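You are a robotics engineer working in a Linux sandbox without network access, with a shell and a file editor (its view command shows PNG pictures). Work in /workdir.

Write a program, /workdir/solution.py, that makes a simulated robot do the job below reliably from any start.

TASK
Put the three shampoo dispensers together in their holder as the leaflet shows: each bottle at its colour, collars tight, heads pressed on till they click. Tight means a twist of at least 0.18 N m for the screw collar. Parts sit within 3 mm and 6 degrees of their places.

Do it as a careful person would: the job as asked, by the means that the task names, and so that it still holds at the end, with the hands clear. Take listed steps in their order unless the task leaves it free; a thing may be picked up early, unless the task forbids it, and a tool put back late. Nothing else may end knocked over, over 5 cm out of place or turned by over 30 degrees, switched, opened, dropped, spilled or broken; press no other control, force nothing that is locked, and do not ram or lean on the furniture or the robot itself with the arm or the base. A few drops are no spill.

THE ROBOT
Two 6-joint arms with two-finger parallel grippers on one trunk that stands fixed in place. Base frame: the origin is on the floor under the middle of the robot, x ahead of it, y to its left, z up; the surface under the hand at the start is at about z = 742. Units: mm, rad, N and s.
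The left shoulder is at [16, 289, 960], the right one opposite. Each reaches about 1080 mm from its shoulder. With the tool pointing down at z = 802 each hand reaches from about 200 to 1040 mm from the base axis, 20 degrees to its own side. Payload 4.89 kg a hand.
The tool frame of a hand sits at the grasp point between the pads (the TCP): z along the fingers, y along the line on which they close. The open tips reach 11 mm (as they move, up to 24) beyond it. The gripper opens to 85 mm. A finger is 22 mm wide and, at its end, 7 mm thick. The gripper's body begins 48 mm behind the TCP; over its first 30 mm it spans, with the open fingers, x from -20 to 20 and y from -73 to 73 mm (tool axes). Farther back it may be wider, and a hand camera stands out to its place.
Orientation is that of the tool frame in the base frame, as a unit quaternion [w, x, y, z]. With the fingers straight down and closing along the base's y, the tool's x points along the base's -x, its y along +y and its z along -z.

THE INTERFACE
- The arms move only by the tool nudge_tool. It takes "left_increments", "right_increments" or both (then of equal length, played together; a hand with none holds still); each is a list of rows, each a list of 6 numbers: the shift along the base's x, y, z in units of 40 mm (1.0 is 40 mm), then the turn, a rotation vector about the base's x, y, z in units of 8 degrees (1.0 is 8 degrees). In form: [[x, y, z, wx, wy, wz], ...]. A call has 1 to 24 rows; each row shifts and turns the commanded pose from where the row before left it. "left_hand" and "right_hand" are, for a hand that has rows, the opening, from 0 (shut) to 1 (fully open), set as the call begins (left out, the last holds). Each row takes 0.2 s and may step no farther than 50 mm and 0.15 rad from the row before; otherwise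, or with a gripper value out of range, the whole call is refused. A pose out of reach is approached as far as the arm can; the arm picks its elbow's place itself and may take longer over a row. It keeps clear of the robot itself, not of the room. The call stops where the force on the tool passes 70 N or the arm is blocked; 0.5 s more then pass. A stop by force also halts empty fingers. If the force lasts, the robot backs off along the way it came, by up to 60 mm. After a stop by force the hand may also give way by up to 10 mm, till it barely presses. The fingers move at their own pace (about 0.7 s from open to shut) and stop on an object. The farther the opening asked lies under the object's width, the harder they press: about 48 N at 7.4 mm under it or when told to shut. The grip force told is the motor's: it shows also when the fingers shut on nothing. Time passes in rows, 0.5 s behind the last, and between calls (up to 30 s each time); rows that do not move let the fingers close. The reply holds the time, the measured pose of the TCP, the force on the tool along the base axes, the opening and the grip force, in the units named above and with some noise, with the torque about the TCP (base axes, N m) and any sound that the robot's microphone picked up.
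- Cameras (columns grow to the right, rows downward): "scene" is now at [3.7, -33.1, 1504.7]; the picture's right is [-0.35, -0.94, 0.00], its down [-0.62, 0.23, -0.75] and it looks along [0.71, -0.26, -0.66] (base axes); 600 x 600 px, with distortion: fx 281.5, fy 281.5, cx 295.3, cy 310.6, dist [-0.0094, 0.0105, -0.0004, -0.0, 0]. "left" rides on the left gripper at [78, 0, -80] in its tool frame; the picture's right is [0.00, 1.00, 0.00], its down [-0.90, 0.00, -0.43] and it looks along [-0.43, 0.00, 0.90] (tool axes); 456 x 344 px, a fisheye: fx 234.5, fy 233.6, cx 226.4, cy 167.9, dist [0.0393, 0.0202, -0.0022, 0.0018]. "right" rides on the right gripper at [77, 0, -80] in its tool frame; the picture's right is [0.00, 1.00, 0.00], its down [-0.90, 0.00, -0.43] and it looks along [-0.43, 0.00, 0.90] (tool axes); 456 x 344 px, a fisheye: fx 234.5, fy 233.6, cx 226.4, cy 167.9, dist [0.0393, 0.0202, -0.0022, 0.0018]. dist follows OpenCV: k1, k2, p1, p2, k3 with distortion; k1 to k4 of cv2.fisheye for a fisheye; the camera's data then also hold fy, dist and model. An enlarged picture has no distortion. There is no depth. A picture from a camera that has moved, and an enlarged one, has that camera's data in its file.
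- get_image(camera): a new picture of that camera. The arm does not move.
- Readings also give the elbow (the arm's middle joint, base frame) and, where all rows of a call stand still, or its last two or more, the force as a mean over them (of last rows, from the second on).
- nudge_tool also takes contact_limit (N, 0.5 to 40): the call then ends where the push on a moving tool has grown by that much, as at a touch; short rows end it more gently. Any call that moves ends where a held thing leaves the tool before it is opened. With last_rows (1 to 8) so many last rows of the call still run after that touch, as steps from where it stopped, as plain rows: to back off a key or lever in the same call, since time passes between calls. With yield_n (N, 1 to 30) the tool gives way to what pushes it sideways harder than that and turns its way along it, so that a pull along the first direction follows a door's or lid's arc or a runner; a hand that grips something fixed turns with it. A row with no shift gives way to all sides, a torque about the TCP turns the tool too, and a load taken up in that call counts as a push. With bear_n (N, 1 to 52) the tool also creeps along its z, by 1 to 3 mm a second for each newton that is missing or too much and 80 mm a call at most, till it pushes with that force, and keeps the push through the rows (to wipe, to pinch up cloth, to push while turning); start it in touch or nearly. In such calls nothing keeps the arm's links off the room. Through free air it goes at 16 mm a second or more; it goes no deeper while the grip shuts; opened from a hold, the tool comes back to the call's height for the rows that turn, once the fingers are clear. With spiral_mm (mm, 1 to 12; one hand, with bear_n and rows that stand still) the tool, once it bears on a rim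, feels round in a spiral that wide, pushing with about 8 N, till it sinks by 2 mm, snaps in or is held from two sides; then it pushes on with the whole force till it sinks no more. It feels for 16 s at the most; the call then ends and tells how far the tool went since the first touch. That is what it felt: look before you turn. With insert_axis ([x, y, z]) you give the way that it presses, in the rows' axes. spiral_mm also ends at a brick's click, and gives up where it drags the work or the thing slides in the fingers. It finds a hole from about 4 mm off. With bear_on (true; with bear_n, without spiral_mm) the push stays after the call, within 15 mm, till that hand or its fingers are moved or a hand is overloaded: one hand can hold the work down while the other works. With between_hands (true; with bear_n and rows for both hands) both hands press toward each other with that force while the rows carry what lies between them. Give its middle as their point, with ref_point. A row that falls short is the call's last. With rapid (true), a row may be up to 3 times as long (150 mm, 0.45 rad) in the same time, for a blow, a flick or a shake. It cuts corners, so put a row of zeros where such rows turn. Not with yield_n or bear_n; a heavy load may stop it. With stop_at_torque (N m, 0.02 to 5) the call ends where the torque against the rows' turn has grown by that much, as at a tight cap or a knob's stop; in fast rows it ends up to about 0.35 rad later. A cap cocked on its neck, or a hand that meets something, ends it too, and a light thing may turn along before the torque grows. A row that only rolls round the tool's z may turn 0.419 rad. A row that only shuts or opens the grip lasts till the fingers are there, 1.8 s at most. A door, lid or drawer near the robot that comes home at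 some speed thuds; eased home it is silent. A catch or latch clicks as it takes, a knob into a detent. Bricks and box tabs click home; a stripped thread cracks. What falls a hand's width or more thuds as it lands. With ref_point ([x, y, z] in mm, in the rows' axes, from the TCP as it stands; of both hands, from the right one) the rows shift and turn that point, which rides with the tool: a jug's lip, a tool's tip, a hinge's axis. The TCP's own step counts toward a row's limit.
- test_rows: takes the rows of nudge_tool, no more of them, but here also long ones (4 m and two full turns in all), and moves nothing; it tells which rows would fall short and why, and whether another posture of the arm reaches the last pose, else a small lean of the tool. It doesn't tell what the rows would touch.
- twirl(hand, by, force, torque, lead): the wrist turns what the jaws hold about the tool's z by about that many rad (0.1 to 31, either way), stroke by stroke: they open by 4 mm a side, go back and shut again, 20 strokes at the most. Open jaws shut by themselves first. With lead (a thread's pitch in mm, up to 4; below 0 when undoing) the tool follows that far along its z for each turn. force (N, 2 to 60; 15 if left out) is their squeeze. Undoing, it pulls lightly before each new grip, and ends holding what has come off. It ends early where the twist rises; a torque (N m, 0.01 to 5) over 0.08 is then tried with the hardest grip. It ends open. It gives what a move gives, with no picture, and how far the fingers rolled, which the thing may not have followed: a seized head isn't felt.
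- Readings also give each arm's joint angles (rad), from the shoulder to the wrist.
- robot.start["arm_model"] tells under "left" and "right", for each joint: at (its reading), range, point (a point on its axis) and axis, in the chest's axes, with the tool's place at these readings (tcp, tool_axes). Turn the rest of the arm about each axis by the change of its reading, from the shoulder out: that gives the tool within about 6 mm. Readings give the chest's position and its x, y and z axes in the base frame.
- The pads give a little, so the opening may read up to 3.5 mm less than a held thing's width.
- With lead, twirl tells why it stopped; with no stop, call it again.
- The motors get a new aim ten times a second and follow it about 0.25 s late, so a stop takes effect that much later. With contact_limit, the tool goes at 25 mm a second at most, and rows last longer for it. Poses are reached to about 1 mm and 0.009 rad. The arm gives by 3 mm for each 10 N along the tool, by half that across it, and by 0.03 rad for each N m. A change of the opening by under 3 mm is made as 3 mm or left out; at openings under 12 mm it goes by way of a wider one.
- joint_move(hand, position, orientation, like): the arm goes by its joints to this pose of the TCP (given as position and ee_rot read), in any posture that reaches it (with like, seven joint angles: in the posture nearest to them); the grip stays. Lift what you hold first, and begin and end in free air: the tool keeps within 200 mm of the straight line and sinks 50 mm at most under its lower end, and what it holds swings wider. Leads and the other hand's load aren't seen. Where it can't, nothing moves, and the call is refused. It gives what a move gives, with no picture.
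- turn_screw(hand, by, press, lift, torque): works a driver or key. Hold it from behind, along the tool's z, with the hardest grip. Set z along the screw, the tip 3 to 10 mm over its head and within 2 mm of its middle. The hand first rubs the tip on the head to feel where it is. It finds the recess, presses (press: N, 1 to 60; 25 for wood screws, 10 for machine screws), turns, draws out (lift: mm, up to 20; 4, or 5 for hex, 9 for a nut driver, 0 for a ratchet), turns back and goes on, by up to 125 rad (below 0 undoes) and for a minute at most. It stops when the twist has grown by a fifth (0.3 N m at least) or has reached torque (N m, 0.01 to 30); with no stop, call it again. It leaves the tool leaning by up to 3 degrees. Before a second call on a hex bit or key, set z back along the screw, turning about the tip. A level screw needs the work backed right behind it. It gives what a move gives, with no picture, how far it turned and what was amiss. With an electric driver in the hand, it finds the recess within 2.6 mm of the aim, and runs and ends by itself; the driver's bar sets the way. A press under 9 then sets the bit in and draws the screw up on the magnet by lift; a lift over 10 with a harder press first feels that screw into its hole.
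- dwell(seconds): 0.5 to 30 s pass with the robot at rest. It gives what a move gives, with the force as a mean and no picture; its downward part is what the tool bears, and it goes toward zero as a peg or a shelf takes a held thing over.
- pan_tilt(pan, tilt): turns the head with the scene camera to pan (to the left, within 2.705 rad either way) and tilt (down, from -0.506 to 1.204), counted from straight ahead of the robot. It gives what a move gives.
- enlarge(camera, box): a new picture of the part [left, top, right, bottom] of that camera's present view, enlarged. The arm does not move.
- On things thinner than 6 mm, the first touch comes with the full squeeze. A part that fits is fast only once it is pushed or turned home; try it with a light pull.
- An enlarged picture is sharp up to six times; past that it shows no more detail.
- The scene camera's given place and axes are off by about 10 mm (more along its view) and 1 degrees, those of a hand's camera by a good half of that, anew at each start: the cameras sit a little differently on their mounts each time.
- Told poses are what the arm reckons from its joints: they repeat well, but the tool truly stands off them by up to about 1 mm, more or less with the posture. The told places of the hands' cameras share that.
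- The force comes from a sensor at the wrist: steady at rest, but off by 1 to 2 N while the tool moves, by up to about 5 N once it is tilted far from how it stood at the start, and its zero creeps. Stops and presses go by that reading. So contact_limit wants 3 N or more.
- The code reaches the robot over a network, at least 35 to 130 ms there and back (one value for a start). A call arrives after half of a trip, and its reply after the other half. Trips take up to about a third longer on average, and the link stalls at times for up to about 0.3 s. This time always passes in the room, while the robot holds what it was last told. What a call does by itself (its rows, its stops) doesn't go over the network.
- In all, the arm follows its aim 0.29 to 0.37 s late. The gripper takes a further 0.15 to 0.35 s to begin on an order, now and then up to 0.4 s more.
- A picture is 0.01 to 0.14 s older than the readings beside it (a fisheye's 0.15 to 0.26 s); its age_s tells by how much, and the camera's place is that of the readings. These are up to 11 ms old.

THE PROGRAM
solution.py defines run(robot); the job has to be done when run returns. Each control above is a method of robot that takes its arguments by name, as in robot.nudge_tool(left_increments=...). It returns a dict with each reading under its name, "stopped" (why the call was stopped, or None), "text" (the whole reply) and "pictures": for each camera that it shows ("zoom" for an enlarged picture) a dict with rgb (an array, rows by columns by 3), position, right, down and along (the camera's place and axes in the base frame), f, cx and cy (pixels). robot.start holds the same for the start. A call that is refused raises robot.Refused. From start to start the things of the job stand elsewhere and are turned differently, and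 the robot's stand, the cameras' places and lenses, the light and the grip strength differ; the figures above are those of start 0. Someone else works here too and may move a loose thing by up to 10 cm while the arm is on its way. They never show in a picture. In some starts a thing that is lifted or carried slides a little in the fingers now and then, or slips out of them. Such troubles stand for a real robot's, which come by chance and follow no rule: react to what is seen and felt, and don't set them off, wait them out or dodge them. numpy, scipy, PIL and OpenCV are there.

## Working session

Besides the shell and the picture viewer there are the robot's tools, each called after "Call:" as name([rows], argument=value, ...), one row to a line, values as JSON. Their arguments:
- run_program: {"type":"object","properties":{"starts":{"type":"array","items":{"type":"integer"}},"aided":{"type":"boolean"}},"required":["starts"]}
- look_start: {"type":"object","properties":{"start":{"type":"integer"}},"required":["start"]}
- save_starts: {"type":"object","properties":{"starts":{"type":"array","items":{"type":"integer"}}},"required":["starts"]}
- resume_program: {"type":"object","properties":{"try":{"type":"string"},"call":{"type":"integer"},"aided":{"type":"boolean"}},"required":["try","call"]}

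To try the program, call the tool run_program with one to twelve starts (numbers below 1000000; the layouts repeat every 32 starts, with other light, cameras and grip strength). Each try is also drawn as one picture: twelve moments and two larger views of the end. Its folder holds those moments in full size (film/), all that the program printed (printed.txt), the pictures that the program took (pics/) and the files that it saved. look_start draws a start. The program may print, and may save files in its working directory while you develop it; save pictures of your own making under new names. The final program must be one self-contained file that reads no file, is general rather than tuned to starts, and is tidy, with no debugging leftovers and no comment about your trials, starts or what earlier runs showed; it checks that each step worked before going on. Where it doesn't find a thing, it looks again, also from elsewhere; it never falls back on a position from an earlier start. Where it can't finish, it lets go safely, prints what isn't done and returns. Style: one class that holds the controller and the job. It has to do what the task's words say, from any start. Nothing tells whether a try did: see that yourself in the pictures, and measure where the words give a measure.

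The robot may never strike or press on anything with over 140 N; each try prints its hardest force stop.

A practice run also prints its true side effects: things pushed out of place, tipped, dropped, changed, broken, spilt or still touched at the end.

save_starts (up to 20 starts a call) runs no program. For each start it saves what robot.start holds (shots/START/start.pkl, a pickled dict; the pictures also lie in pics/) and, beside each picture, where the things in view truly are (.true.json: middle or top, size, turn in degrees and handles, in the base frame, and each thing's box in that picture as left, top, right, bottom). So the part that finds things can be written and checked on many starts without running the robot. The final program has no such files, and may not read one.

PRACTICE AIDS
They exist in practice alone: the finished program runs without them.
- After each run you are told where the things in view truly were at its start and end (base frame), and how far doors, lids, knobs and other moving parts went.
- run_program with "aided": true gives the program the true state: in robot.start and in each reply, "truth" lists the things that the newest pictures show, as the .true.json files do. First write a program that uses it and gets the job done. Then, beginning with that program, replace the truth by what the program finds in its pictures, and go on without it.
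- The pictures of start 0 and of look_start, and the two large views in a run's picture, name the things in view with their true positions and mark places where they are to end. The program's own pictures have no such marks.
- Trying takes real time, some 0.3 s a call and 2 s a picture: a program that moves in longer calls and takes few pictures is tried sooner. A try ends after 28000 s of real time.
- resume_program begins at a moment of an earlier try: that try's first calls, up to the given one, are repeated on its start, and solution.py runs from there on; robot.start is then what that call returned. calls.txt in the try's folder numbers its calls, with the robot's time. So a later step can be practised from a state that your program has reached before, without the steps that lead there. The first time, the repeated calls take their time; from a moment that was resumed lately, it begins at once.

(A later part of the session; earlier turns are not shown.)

```bash
cd /workdir && wc -l src/*.py && cat x1.py && cat src/f_job.py
```

```text
  112 src/a_head.py
   61 src/b_shapes.py
  296 src/c_arm.py
  192 src/d_vision.py
  132 src/e_find.py
  427 src/f_job.py
 1220 total
def run(robot):
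    v=restored(robot); h='left'; part=v.held.part; end=v.seat(HEAD,'pink')
    print('short',part.pose[2,3]-end[2,3])
    r=v.play(h,[np.eye(4)],still=2,bear_n=16,spiral_mm=2,insert_axis=[0,0,-1]); print([l for l in r['text'].split('\n') if not l.startswith(('right','chest','left_j','left_e'))])
    print('short',part.pose[:3,3]-end[:3,3]); short=part.pose[2,3]-end[2,3]
    v.held=None; v.way_out=37; v.withdraw(); part.pose=raised(short)@end; v.confirm(h,part,HEAD.play); part.stack='pink'
    v.raise_hands=v.find_bench=v.find_parts=v.calibrate=lambda *a:None; v.run()
    def lose(self, part, fallen=False):
        part.last_seen, part.pose, part.stack, part.fast = self.middle(part), None, None, False
        part.fallen |= fallen

    def hunt(self, part):
        """Looks for a lost part, first where it was last seen and then farther off; a second view has to bear it out."""
        places = [tray.pose[:3, 3] for tray in self.trays] * 2
        if part.last_seen is not None:
            places = [part.last_seen, *part.last_seen + grid(200, 200)]
        for centre in places:
            for view in self.views(self.ground(centre) + (0, 0, 50), 130 + part.shape.radius, 2):
                if self.at_seat(part, view) or self.detect(part, [view], 130) and any(
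                        self.fit([part], [closer], (3, 3, 2, 2, 2, 5), tries=4) > self.MATCH
                        for closer in self.views(self.middle(part), part.shape.radius + 20, 2)):
                    part.fallen = part.pose[2, 2] < 0.99
                    return
                part.pose = None
            part.fallen = True
        raise RuntimeError(f"a {part.shape.name} is not to be seen")

    def at_seat(self, part, view):
        """Whether a lost part shows at one of the seats that wait for it."""
        for colour, seat in self.seats(part).items():
            part.pose = seat
            if self.fit([part], [view], part.shape.play, tries=6) > self.MATCH + 0.1:
                part.stack, part.fallen, part.fast = colour, False, part.shape is BOTTLE or part.shape is PUMP
                return True
        part.pose = None
        return False

    def confirm(self, hand, part, spread):
        """Takes a close look at a part and corrects its pose; a part that is not there counts as lost."""
        view = self.look(hand, self.middle(part), part.shape.radius + 12)
        if self.fit([part], [view], spread, tries=6) < self.MATCH:
            self.lose(part)
            raise RuntimeError(f"a {part.shape.name} is not where it was")

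    def dispenser_shows(self, colour, view):
        """Whether a view shows the holder and one dispenser in it as they should be; corrects their poses."""
        stack = self.stacked(colour)
        if self.fit([self.holder, *self.stacked()], [view], (3, 3, 0.5, 0, 0, 1.5), tries=3) < self.MATCH:
            return False
        return (not stack or self.fit(stack, [view], (1, 1, 0.1, 0, 0, 2), blur=0.8) > self.MATCH
                or self.fit(stack[-1:], [view], stack[-1].shape.play, tries=6) > self.MATCH)

    def review(self, hand, colour):
        """Takes a close look at a dispenser or its pocket before or while working on it."""
        height, reach = (130, 90) if self.stacked(colour) else (40, 130)
        view = self.look(hand, placed(self.holder.pose, (POCKETS[colour], 0, height))[0], reach)
        if not self.dispenser_shows(colour, view):
            self.seek(self.holder, self.holder.pose[:3, 3], 120, looks=3)
            if self.stacked(colour):
                self.inspect(colour)
            raise RuntimeError(f"the {colour} dispenser's place did not look as expected")
        return view

    def inspect(self, colour):
        """Looks a dispenser over from above; its top part counts as lost if no view shows it there."""
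        top = self.stacked(colour)[-1]
        if not any(self.dispenser_shows(colour, view) and self.fit([top], [view], top.shape.play, tries=6) > self.MATCH
                   for view in self.views(self.middle(top), 90, 4)):
            self.lose(top)

    # ---------------------------------------------------------------- choosing how to take a part

    def seat(self, shape, colour):
        """Where a part of this shape is to be set into a dispenser, with a spout to the holder's front."""
        below = [self.holder.pose @ pose((POCKETS[colour], 0, 0))] + [part.pose for part in self.stacked(colour)]
        base = below[0 if shape is BOTTLE else 1 if shape is PUMP else 2]
        return self.level(self.holder.pose, placed(base, (0, 0, shape.seat))[0]) @ spun(-90)

    def seats(self, part):
        """The seats that wait for a part, by colour."""
        rank = [shape is part.shape for shape in ORDER].index(True)
        return {colour: self.seat(part.shape, colour) for colour in HUES
                if len(self.stacked(colour)) == rank and (rank or part.colour == colour)}

    def grasps(self, shape):
        """Tool poses that grip a shape, in its own frame, by kind and heading; each kind's width; their costs."""
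        tools, widths, costs = [], [], []
        for (rank, (low, high, width, headings)), lean in product(enumerate(shape.bands), np.r_[LEANS, LEANS + 180, -90, 90]):
            sin, cos = np.sin(np.radians(lean)), np.cos(np.radians(lean))
            tips = (11 * sin, 0, low + 11 * abs(sin) if cos > 0 else high - 11 * abs(sin))
            tools.append([spun(a) @ pose(tips) @ attitude(0, lean) @ raised(-self.tip(width)) for a in HEADINGS])
            widths.append(width)
            costs.append(np.where(np.isin(HEADINGS, headings or HEADINGS), rank + 2 * abs(sin), np.inf))
        return np.array(tools), np.array(widths), np.array(costs)

    def off_ground(self, tools, width):
        """Tool poses raised as far as the finger tips need to clear the ground."""
        tools = tools.reshape(-1, 4, 4).copy()
        lowest = placed(tools, block((-11, 11), [0], [self.tip(width)]))[..., 2].min(1)
        tools[:, 2, 3] += np.clip(self.ground(tools[0, :3, 3])[2] + 2.5 - lowest, 0, 7)
        return tools

    def lift(self, shape, at):
        """How far straight over a pose a part is free: more for a pump in a bottle, less for a part on top of one."""
        in_holder = self.distance(np.r_[at[:2, 3], self.table + 20][None], [self.holder])[0] < -15 and at[2, 2] > 0.9
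        return shape.depth + self.HOVER if in_holder else self.LIFT

    def holds(self, part, at):
        """What it costs to take or to leave a part at a pose, by hand, kind of grasp and heading."""
        (grasps, widths, costs), lift = self.grasps(part.shape), 0 if part.stack and part.shape is COLLAR else self.lift(part.shape, at)
        table = np.full((len(HANDS), *costs.shape), np.inf)
        for (k, hand), width in product(enumerate(HANDS), set(widths)):
            fit = np.isfinite(costs) & (widths == width)[:, None] & (abs((at @ grasps)[..., 2, 1]) < 0.27)
            if fit.any():
                tools = self.off_ground(at @ grasps[fit], width)
                table[k, fit] = (costs[fit] + 6 * abs(tools[:, 2, 1]) + self.strain(hand, raised(lift) @ tools, width, [part])
                                 + sum(self.strain(hand, tools @ raised(-back), width + 14, [part])
                                       for back in (0, self.STAND_OFF / 2, self.STAND_OFF)) / 2)
        return self.varied(table)

    def link(self, shape, source, target):
        """The cheapest way of one hand from one (pose, holds) of a shape to another, or to one that looks the same."""
        period = shape.rests[0][1]
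        turns = range(0, len(HEADINGS), period // 15 or 1)
        ends = np.array([target[0] @ spun(HEADINGS[k]) for k in turns])
        costs = np.stack([source[1] + np.roll(target[1], -k, axis=2) for k in turns], -1)
        costs += norm(turn_between(source[0], ends), axis=1) / (30 if period == 90 else 400)
        *hold, turn = np.unravel_index(costs.argmin(), costs.shape)
        return Record(cost=costs.min(), hold=tuple(hold), end=ends[turn])

    def stand_in(self, source, target):
        """A pump in a bottle that can go on to the target and make room for the one at the source, and its way."""
        for pump in [part for part in self.stacked() if part.shape is PUMP and self.stacked(part.stack)[-1] is part]:
            stop = pump.pose, self.holds(pump, pump.pose)
            way = self.link(PUMP, stop, target)
            if np.isfinite(way.cost + self.link(PUMP, source, stop).cost):
                return pump, way
        return None

    def stopover(self, part, source, target):
        """A way to a free spot between the trays, from where the other hand or another grasp can take a part on."""
        shape, best, least = part.shape, None, np.inf
        spots = placed(self.leaflet.pose, block(range(-360, 361, 40), range(-400, -159, 40), [20]))
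        room = shape.radius + 15 if part.fallen else 50
        spots = spots[np.minimum(*(self.distance(spots - (0, 0, z), self.known([part])) for z in (0, 10))) > room]
        ways = sum(norm(spots - end[0][:3, 3], axis=1) ** 2 for end in (source, target)) ** 0.5
        spots = spots[np.argsort(self.varied(ways / 200 + self.chance.random(len(spots)) / 2))[:5 if part.fallen else 10]]
        for spot, (rest, period) in product(spots, self.rests(shape)[shape is PUMP:2 if part.fallen or shape is PUMP else 1]):
            for yaw in range(0, period or 1, 45):
                at = pose(self.ground(spot), (0, 0, yaw)) @ rest
                stop = at, self.holds(part, at)
                way = self.link(shape, source, stop)
                cost = way.cost + min(self.link(shape, stop, target).cost, 60 - 20 * at[2, 2])
                if cost < least:
                    best, least = way, cost
        if best is None:
            raise RuntimeError(f"no hand can take a {shape.name} from where it is")
        return best

    # ---------------------------------------------------------------- the steps of the job

    def check_hold(self):
        if self.held and self.opening(self.held.hand) < self.held.width - 5:
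            part, self.held = self.held.part, None
            self.lose(part, fallen=True)
            raise RuntimeError(f"a {part.shape.name} slipped out of the fingers")

    def install(self, shape):
        """Takes the next part of a shape to its dispenser, or part of the way there."""
        loose = [self.held.part] if self.held else [part for part in self.parts if part.shape is shape and not part.stack]
        sources = [(part.pose, self.held.holds if self.held else self.holds(part, part.pose)) for part in loose]
        seats = {colour: at for part in loose for colour, at in self.seats(part).items()}
        targets = {colour: (at, self.holds(loose[0], at)) for colour, at in seats.items()}
        ways = {(k, colour): self.link(shape, sources[k], targets[colour]) for k, part in enumerate(loose) for colour in self.seats(part)}
        pairings = [list(enumerate(order)) for order in permutations(seats, len(loose)) if set(enumerate(order)) <= set(ways)]
        pairs = min(pairings, key=lambda pairs: sum(min(ways[pair].cost, 30) for pair in pairs))
        k, colour = max(pairs, key=lambda pair: (np.isfinite(ways[pair].cost), targets[pair[1]][1].min()))
        part, way = loose[k], ways[k, colour]
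        if np.isinf(way.cost) and shape is PUMP and not self.held:
            part, way = self.stand_in(sources[k], targets[colour]) or (part, way)
        if np.isinf(way.cost):
            way, colour = self.stopover(part, sources[k], targets[colour]), None
        if not self.held:
            self.pick(part, way.hold)
        self.put(way.end, colour)

    def pick(self, part, hold):
        """Grips a part in the given way (hand, kind of grasp, heading) and lifts it."""
        grasps, widths, costs = self.grasps(part.shape)
        hand, grasp, width = list(HANDS)[hold[0]], grasps[hold[1:]], widths[hold[1]]
        self.travel(hand, part.pose @ grasp @ raised(-self.STAND_OFF), width + 14)
        tilt = 4 if part.fallen else 0.2
        self.confirm(hand, part, (3, 3, 2 if part.fallen else 0.5, tilt, tilt, 5))
        goal = self.off_ground(part.pose @ grasp, width)[0]
        self.way_out = width + 14
        self.line(hand, goal @ raised(-50))
        self.settle(hand, goal, contact_limit=8)
        self.grip(hand, width - 8)
        if not width - 4.5 < self.opening(hand) < width + 2:
            raise RuntimeError(f"the fingers did not close properly on a {part.shape.name}")
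        grip, part.stack, part.fast = inv(self.tool(hand)) @ part.pose, None, False
        holds = np.full((len(HANDS), *costs.shape), np.inf)
        holds[hold] = 0
        self.held = Record(hand=hand, part=part, width=width, holds=holds, clear=part.pose[2, 3] + self.lift(part.shape, part.pose),
                           grip=pose((0, -placed(grip, (0, 0, grasp[2, 3]))[0, 1], 0)) @ grip)
        self.withdraw()

    def outlook(self, over, colour):
        """A tool pose near the given one from which a dispenser or its pocket shows past the part in the hand."""
        hand, below = self.held.hand, self.stacked(colour)[-2:] or [self.holder]
        shifts = placed(self.level(over, (0, 0, 0)), block((0, -25, -50, -75, 50, 110, 170), (0, -70, 70), (0, 25, 100)))
        tools = np.array([pose(shift) @ over for shift in shifts])
        costs = self.strain(hand, tools, self.held.width, laden=True) + norm(shifts, axis=1) / 80
        for k in np.flatnonzero(np.isfinite(costs)):
            eye = tools[k] @ self.mount[hand]
            screens = [self.new(self.held.part.shape, at=tools[k] @ self.held.grip), *self.fingers(tools[k], self.held.width)]
            for thing in below:
                points = self.outline(thing, eye[:3, 3])[0]
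                seen = self.in_sight(points, eye[:3, 3], screens) & (unit(placed(inv(eye), points))[:, 2] > 0.8)
                costs[k] += 5 * np.mean(~seen) / len(below)
        return tools[self.varied(costs).argmin()]

    def look_in_hand(self):
        """Corrects how the part sits in the fingers, if it has slid."""
        hand, part = self.held.hand, self.held.part
        view, axes = self.look(hand, self.middle(part), part.shape.radius + 15), self.level(self.tool(hand))
        steady, kept = self.fit([part], [view], (0.3, 0.3, 0.3, 0.1, 0.1, 2), axes=axes, blur=0.7), part.pose
        slid = self.fit([part], [view], (3, 0.5, 4, 0.7, 5, 4), tries=10, axes=axes)
        if max(steady, slid) < 0.4:
            raise RuntimeError(f"the {part.shape.name} cannot be made out in the fingers")
        part.pose = part.pose if slid > steady + 0.04 else kept
        self.held.grip = inv(self.tool(hand)) @ part.pose

    def put(self, end, colour):
        """Sets the part in the hand down at a pose: into the dispenser of a colour, or without one on the ground."""
        hand, part, shape = self.held.hand, self.held.part, self.held.part.shape
        height = self.HOVER + (shape.depth if colour else 15)
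        over = raised(height) @ end @ inv(self.held.grip)
        self.travel(hand, self.outlook(over, colour) if colour else over)
        self.look_in_hand()
        if colour:
            turned = inv(self.seat(shape, colour)) @ end
            self.review(hand, colour)
            end = self.seat(shape, colour) @ turned
        goal, clicks = end @ inv(self.held.grip), self.clicks
        self.travel(hand, raised(height) @ goal)
        self.way_out, self.held.clear = self.held.width + 12, end[2, 3] + height
        self.settle(hand, raised(height - 9) @ goal, contact_limit=6)
        stiff = shape is HEAD and colour
        self.shift(hand, (0, 0, end[2, 3] - 1 - part.pose[2, 3]), step=2 if stiff else 10, contact_limit=15 if stiff else 6)
        short = part.pose[2, 3] - end[2, 3]
        if short > (11 if stiff else 4):
            raise RuntimeError(f"a {shape.name} met something {short:.0f} mm over its place")
        self.held = None
        self.withdraw()
        part.pose, part.fallen = raised(max(short, 0)) @ end, end[2, 2] < 0.9
        self.confirm(hand, part, (1.5, 1.5, 3, 2, 2, 4))
        if colour:
            self.accept(part, colour, raised(np.clip(part.pose[2, 3] - end[2, 3], 0, 11 if stiff else 0)) @ end)
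            part.fast = shape is BOTTLE or shape is PUMP or shape is HEAD and self.clicks > clicks

    def accept(self, part, colour, seat):
        """Counts a part as set into a dispenser if it was seen at its seat."""
        if norm(placed(part.pose - seat, part.shape.middle)) > 3.5 or part.pose[2, 2] < np.cos(np.radians(5)):
            raise RuntimeError(f"the {colour} {part.shape.name} does not sit right")
        part.pose, part.stack = self.level(part.pose, seat[:3, 3]), colour

    def twisting(self, collar):
        """The hand and grasp for the longest free stroke on a collar, and how far it may turn back and forward from there."""
        (grasps, widths, _), table, runs = self.grasps(COLLAR), self.holds(collar, collar.pose), []
        for k, kind in np.argwhere(np.isfinite(table).any(2)):
            entry = table[k, kind].argmin()
            costs = np.roll(self.strain(list(HANDS)[k], collar.pose @ grasps[kind], widths[kind] + 12, [collar]), -entry)
            back, forward = (HEADINGS[np.r_[side > costs.min() + 1.2, True].argmax()] for side in (costs[1:], costs[:0:-1]))
            runs.append((min(back + forward, 360) / (3 + table[k, kind, entry]), k, kind, entry, back, forward))
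        _, k, kind, entry, back, forward = max(runs, default=(0,) * 6)
        if back + forward < 30:
            raise RuntimeError(f"no hand can turn the {collar.stack} collar")
        return list(HANDS)[k], grasps[kind, entry], widths[kind], back, forward

    def wind(self, hand, collar, angle, step=7.5, **options):
        """Turns a hand clockwise about a collar's axis, following the thread."""
        start = pose(-collar.pose[:3, 3]) @ self.tool(hand)
        angles = np.linspace(0, -angle, int(abs(angle) / step) + 2)
        return self.play(hand, [pose((0, 0, self.THREAD_PITCH * a / 360), (0, 0, a)) @ start for a in angles], **options)

    def collar_gap(self, hand, collar):
        """How far a collar is seen to stand over its place when screwed home."""
        view, bottle = self.review(hand, collar.stack), self.stacked(collar.stack)[0]
        self.fit([bottle], [view], (1, 1, 0.1, 0, 0, 2), blur=0.8)
        collar.pose = self.level(collar.pose, np.r_[bottle.pose[:2, 3], collar.pose[2, 3]])
        if self.fit([collar], [view], (0.02, 0.02, 2, 0, 0, 0), tries=4) < self.MATCH:
            self.lose(collar)
            raise RuntimeError("a collar is not on its bottle any more")
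        return collar.pose[2, 3] - bottle.pose[2, 3] - self.COLLAR_HOME

    def pull_tight(self, hand, collar, width):
        """Turns a collar on in small steps with a firm grip; tells whether it bears well over the twist asked for."""
        free, twists = self.grip(hand, width + 4)[hand + "_ft_torque"][2], []
        self.grip(hand, width - 8)
        for count in range(12):
            twists.append(self.wind(hand, collar, 2, still=2)[hand + "_ft_torque"][2] - free)
            if twists[-1] > 1.9 * self.TIGHT or count > 3 and twists[-1] < 0.6 * self.TIGHT:
                break
        return max(twists) > 1.45 * self.TIGHT

    def tighten(self, collar):
        """Runs a collar down its thread, stroke by stroke, in a grip so light that it slips at the end; then pulls it tight."""
        hand, grasp, width, back, forward = self.twisting(collar)
        self.travel(hand, collar.pose @ grasp @ raised(-self.STAND_OFF), width + 12)
        gap = self.collar_gap(hand, collar)
        self.way_out, entry = width + 12, pose(-collar.pose[:3, 3]) @ collar.pose @ grasp
        self.settle(hand, collar.pose @ grasp, contact_limit=8)
        self.wind(hand, collar, -back, step=18, rapid=True)
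        for _ in range(1900 // (back + forward) + 2):
            self.settle(hand, pose(collar.pose[:3, 3], (0, 0, back)) @ entry)
            start, stroke = self.tool(hand), back + forward
            last = gap < 0.7 + self.THREAD_PITCH * stroke / 360
            if last:
                stroke = min(stroke - 12, 40 + 360 * max(gap, 0) / self.THREAD_PITCH)
            self.grip(hand, width - 3)
            if gap > 8:
                self.shift(hand, (0, 0, -1))
            if self.wind(hand, collar, stroke, stop_at_torque=0.35)["stopped"] or last:
                collar.fast = self.pull_tight(hand, collar, width)
            self.grip(hand, width + 12)
            turned = (10 - turn_between(start, self.tool(hand))[2]) % 360 - 10
            collar.pose = raised(-min(self.THREAD_PITCH * turned / 360, gap)) @ collar.pose
            self.wind(hand, collar, back * collar.fast - turned, step=18, rapid=True, still=2)
            gap = self.collar_gap(hand, collar)
            if collar.fast:
                break
        self.withdraw()
        collar.fast &= gap < 1.5
        if not collar.fast:
            raise RuntimeError(f"the {collar.stack} collar is not home and tight")

    def press(self, head):
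        """Presses a head down with the shut finger tips till it clicks, keeping its top over the stem."""
        leans, colour = np.repeat(LEANS, len(HEADINGS)), head.stack
        touches = np.array([attitude(heading, lean) @ pose((-9 * np.sign(lean), 0, -self.tip(0)))
                            for lean, heading in product(LEANS, HEADINGS)])
        tools = pose(placed(head.pose, 2 * HEAD.middle)[0]) @ touches
        costs = np.array([sum(self.strain(hand, tools @ raised(-back), 0, [head]) for back in (0, self.STAND_OFF))
                          + abs(leans) / 8 + self.effort(hand, tools) for hand in HANDS])
        k, best = np.unravel_index(self.varied(costs).argmin(), costs.shape)
        hand, clicks = list(HANDS)[k], self.clicks
        self.travel(hand, tools[best] @ raised(-self.STAND_OFF), 0)
        self.fit([head], [self.review(hand, colour)], HEAD.play, tries=6)
        top, upright = placed(head.pose, 2 * HEAD.middle)[0], head.pose[:3, 3] + 6 * head.pose[:3, 2]
        self.way_out = 0
        self.settle(hand, pose(top + (0, 0, 4)) @ touches[best], contact_limit=8)
        pushed, force, rest = 0, 0, self.reading[hand + "_contact_force"][2]
        while self.clicks == clicks and pushed < 60 and force < self.PRESS_LIMIT:
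            tips = (self.tool(hand) @ inv(touches[best]))[:3, 3]
            miss = ((upright if force > 4 else top) - tips)[:2]
            pushed += 2
            if tips[2] < top[2] - HEAD.depth or self.shift(hand, (*0.5 * miss, -2))["stopped"]:
                break
            force = self.reading[hand + "_contact_force"][2] - rest
        self.shift(hand, (0, 0, pushed), step=6)
        self.withdraw()
        self.confirm(hand, head, HEAD.play)
        head.fast = head.pose[2, 3] - self.seat(HEAD, colour)[2, 3] < (1.5 if self.clicks == clicks else 8)
        if not head.fast:
            raise RuntimeError(f"the {colour} head did not click")

    def next_step(self):
        """Does the first thing that is still to do, in the leaflet's order, and at last checks all; False when done."""
        if self.held:
            self.install(self.held.part.shape)
            return True
        for shape in ORDER:
            parts = [part for part in self.parts if part.shape is shape and not part.fast]
            for part in parts:
                if part.stack or part.pose is None:
                    (self.hunt if part.pose is None else self.tighten if shape is COLLAR else self.press)(part)
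                    return True
            if parts:
                self.install(shape)
                return True
        for colour in HUES:
            self.inspect(colour)
        return not all(part.fast for part in self.parts)

    def persist(self, step, *arguments):
        """Does a step, trying it anew, and each time a little differently, when it fails."""
        for self.setbacks in range(8):
            try:
                return step(*arguments)
            except RuntimeError as trouble:
                print(f"Trying again: {trouble}.")
        return step(*arguments)

    def let_go(self):
        """Sets down what is still in the hand, and takes the hands clear."""
        if self.held and self.setbacks < 4:
            here = self.held.part.pose, self.held.holds
            self.put(self.stopover(self.held.part, here, here).end, None)
        elif self.held:
            self.shift(self.held.hand, (0, 0, self.table - self.held.part.pose[2, 3]), contact_limit=4)
            self.held, self.way_out = None, self.held.width + 12
        self.park()

    def report(self):
        """Prints what is not done."""
        for colour in HUES:
            done = [part for part in self.stacked(colour) if part.fast]
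            if len(done) < len(ORDER):
                print(f"Not done on the {colour} dispenser: {', '.join(shape.name for shape in ORDER[len(done):])}.")
            elif norm(turn_between(self.seat(HEAD, colour), done[-1].pose)) > 6:
                print(f"Not done: the {colour} spout does not point to the front.")

    def run(self):
        try:
            self.persist(self.raise_hands)
            self.persist(self.find_bench)
            for hand in sorted(HANDS, key=lambda hand: hand != self.active):
                self.persist(self.calibrate, hand)
            self.persist(self.find_parts)
            for _ in range(50):
                if not self.persist(self.next_step):
                    break
        except RuntimeError as trouble:
            print(f"Giving up: {trouble}.")
        try:
            self.persist(self.let_go)
        except RuntimeError as trouble:
            print(f"The hands stay where they are: {trouble}.")
        self.report()


def run(robot):
    Assembler(robot).run()
```

Call:
resume_program(try="020_start36", call=404, aided=true)

```text
start 36: the program ran to its end; ended at 986 s after 105 calls; force stops 0; side effects: none; picture: runs/021_start36/film.png
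truly, at the start (base frame, mm): bottle holder middle [826.0, -183.0, 768.0], turned 84.0 degrees; pink pump bottle middle [733.0, -431.0, 814.0], turned 90.0 degrees; dip pump middle [750.0, 32.0, 824.0], turned 83.0 degrees; blue pump bottle middle [769.0, -545.0, 814.0], turned 79.0 degrees; dip pump middle [759.0, 107.0, 824.0], turned 83.0 degrees; yellow pump bottle middle [887.0, -448.0, 814.0], turned 95.0 degrees; dip pump middle [769.0, 181.0, 824.0], turned 83.0 degrees; screw collar middle [834.0, 22.0, 761.0], turned -97.0 degrees; pump head middle [919.0, 11.0, 763.0], turned 83.0 degrees; screw collar middle [844.0, 96.0, 761.0], turned -97.0 degrees; pump head middle [929.0, 85.0, 763.0], turned 83.0 degrees; screw collar middle [853.0, 170.0, 761.0], turned -97.0 degrees; pump head middle [938.0, 160.0, 763.0], turned 83.0 degrees; dispenser leaflet middle [526.0, -160.0, 880.0], turned 85.0 degrees; bottle tray middle [813.0, -493.0, 755.0], turned 86.0 degrees
truly, at the end (base frame, mm): bottle holder middle [826.0, -183.0, 768.0], turned 84.0 degrees; pink pump bottle middle [817.0, -265.0, 820.0], turned 85.0 degrees; dip pump middle [817.0, -265.0, 842.0], turned 74.0 degrees; blue pump bottle middle [826.0, -184.0, 820.0], turned 82.0 degrees; dip pump middle [827.0, -184.0, 842.0], turned 76.0 degrees; yellow pump bottle middle [835.0, -102.0, 820.0], turned 82.0 degrees; dip pump middle [836.0, -102.0, 842.0], turned 75.0 degrees; screw collar middle [826.0, -184.0, 878.0], turned -52.0 degrees; pump head middle [837.0, -185.0, 912.0], turned 84.0 degrees; screw collar middle [817.0, -265.0, 878.0], turned -111.0 degrees; pump head middle [846.0, -103.0, 912.0], turned 83.0 degrees; screw collar middle [835.0, -102.0, 878.0], turned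 -101.0 degrees; pump head middle [827.0, -266.0, 912.0], turned 84.0 degrees
short 10.998456144762258
['time_s: 822.3', 'left_position: [808.7, -263.2, 936.8]', 'left_contact_force: [-1.3, -1.1, 8.7]', 'left_mean force: [-1.96, 0.09, 9.0]', 'left_ft_torque: [0.08, -0.16, 0.1]', 'left_gripper_width: 24.8', 'left_grasp_force: 40.5', "left joints allow a turn about the tool's z of: [3.142, -2.793]", 'the left tool went since the first touch: [-1.7, 0.4, -5.3]', 'head pan, tilt: [-0.19, 0.808]']
short [-0.4 -0.2  5.7]
Trying again: a head is not where it was.
```

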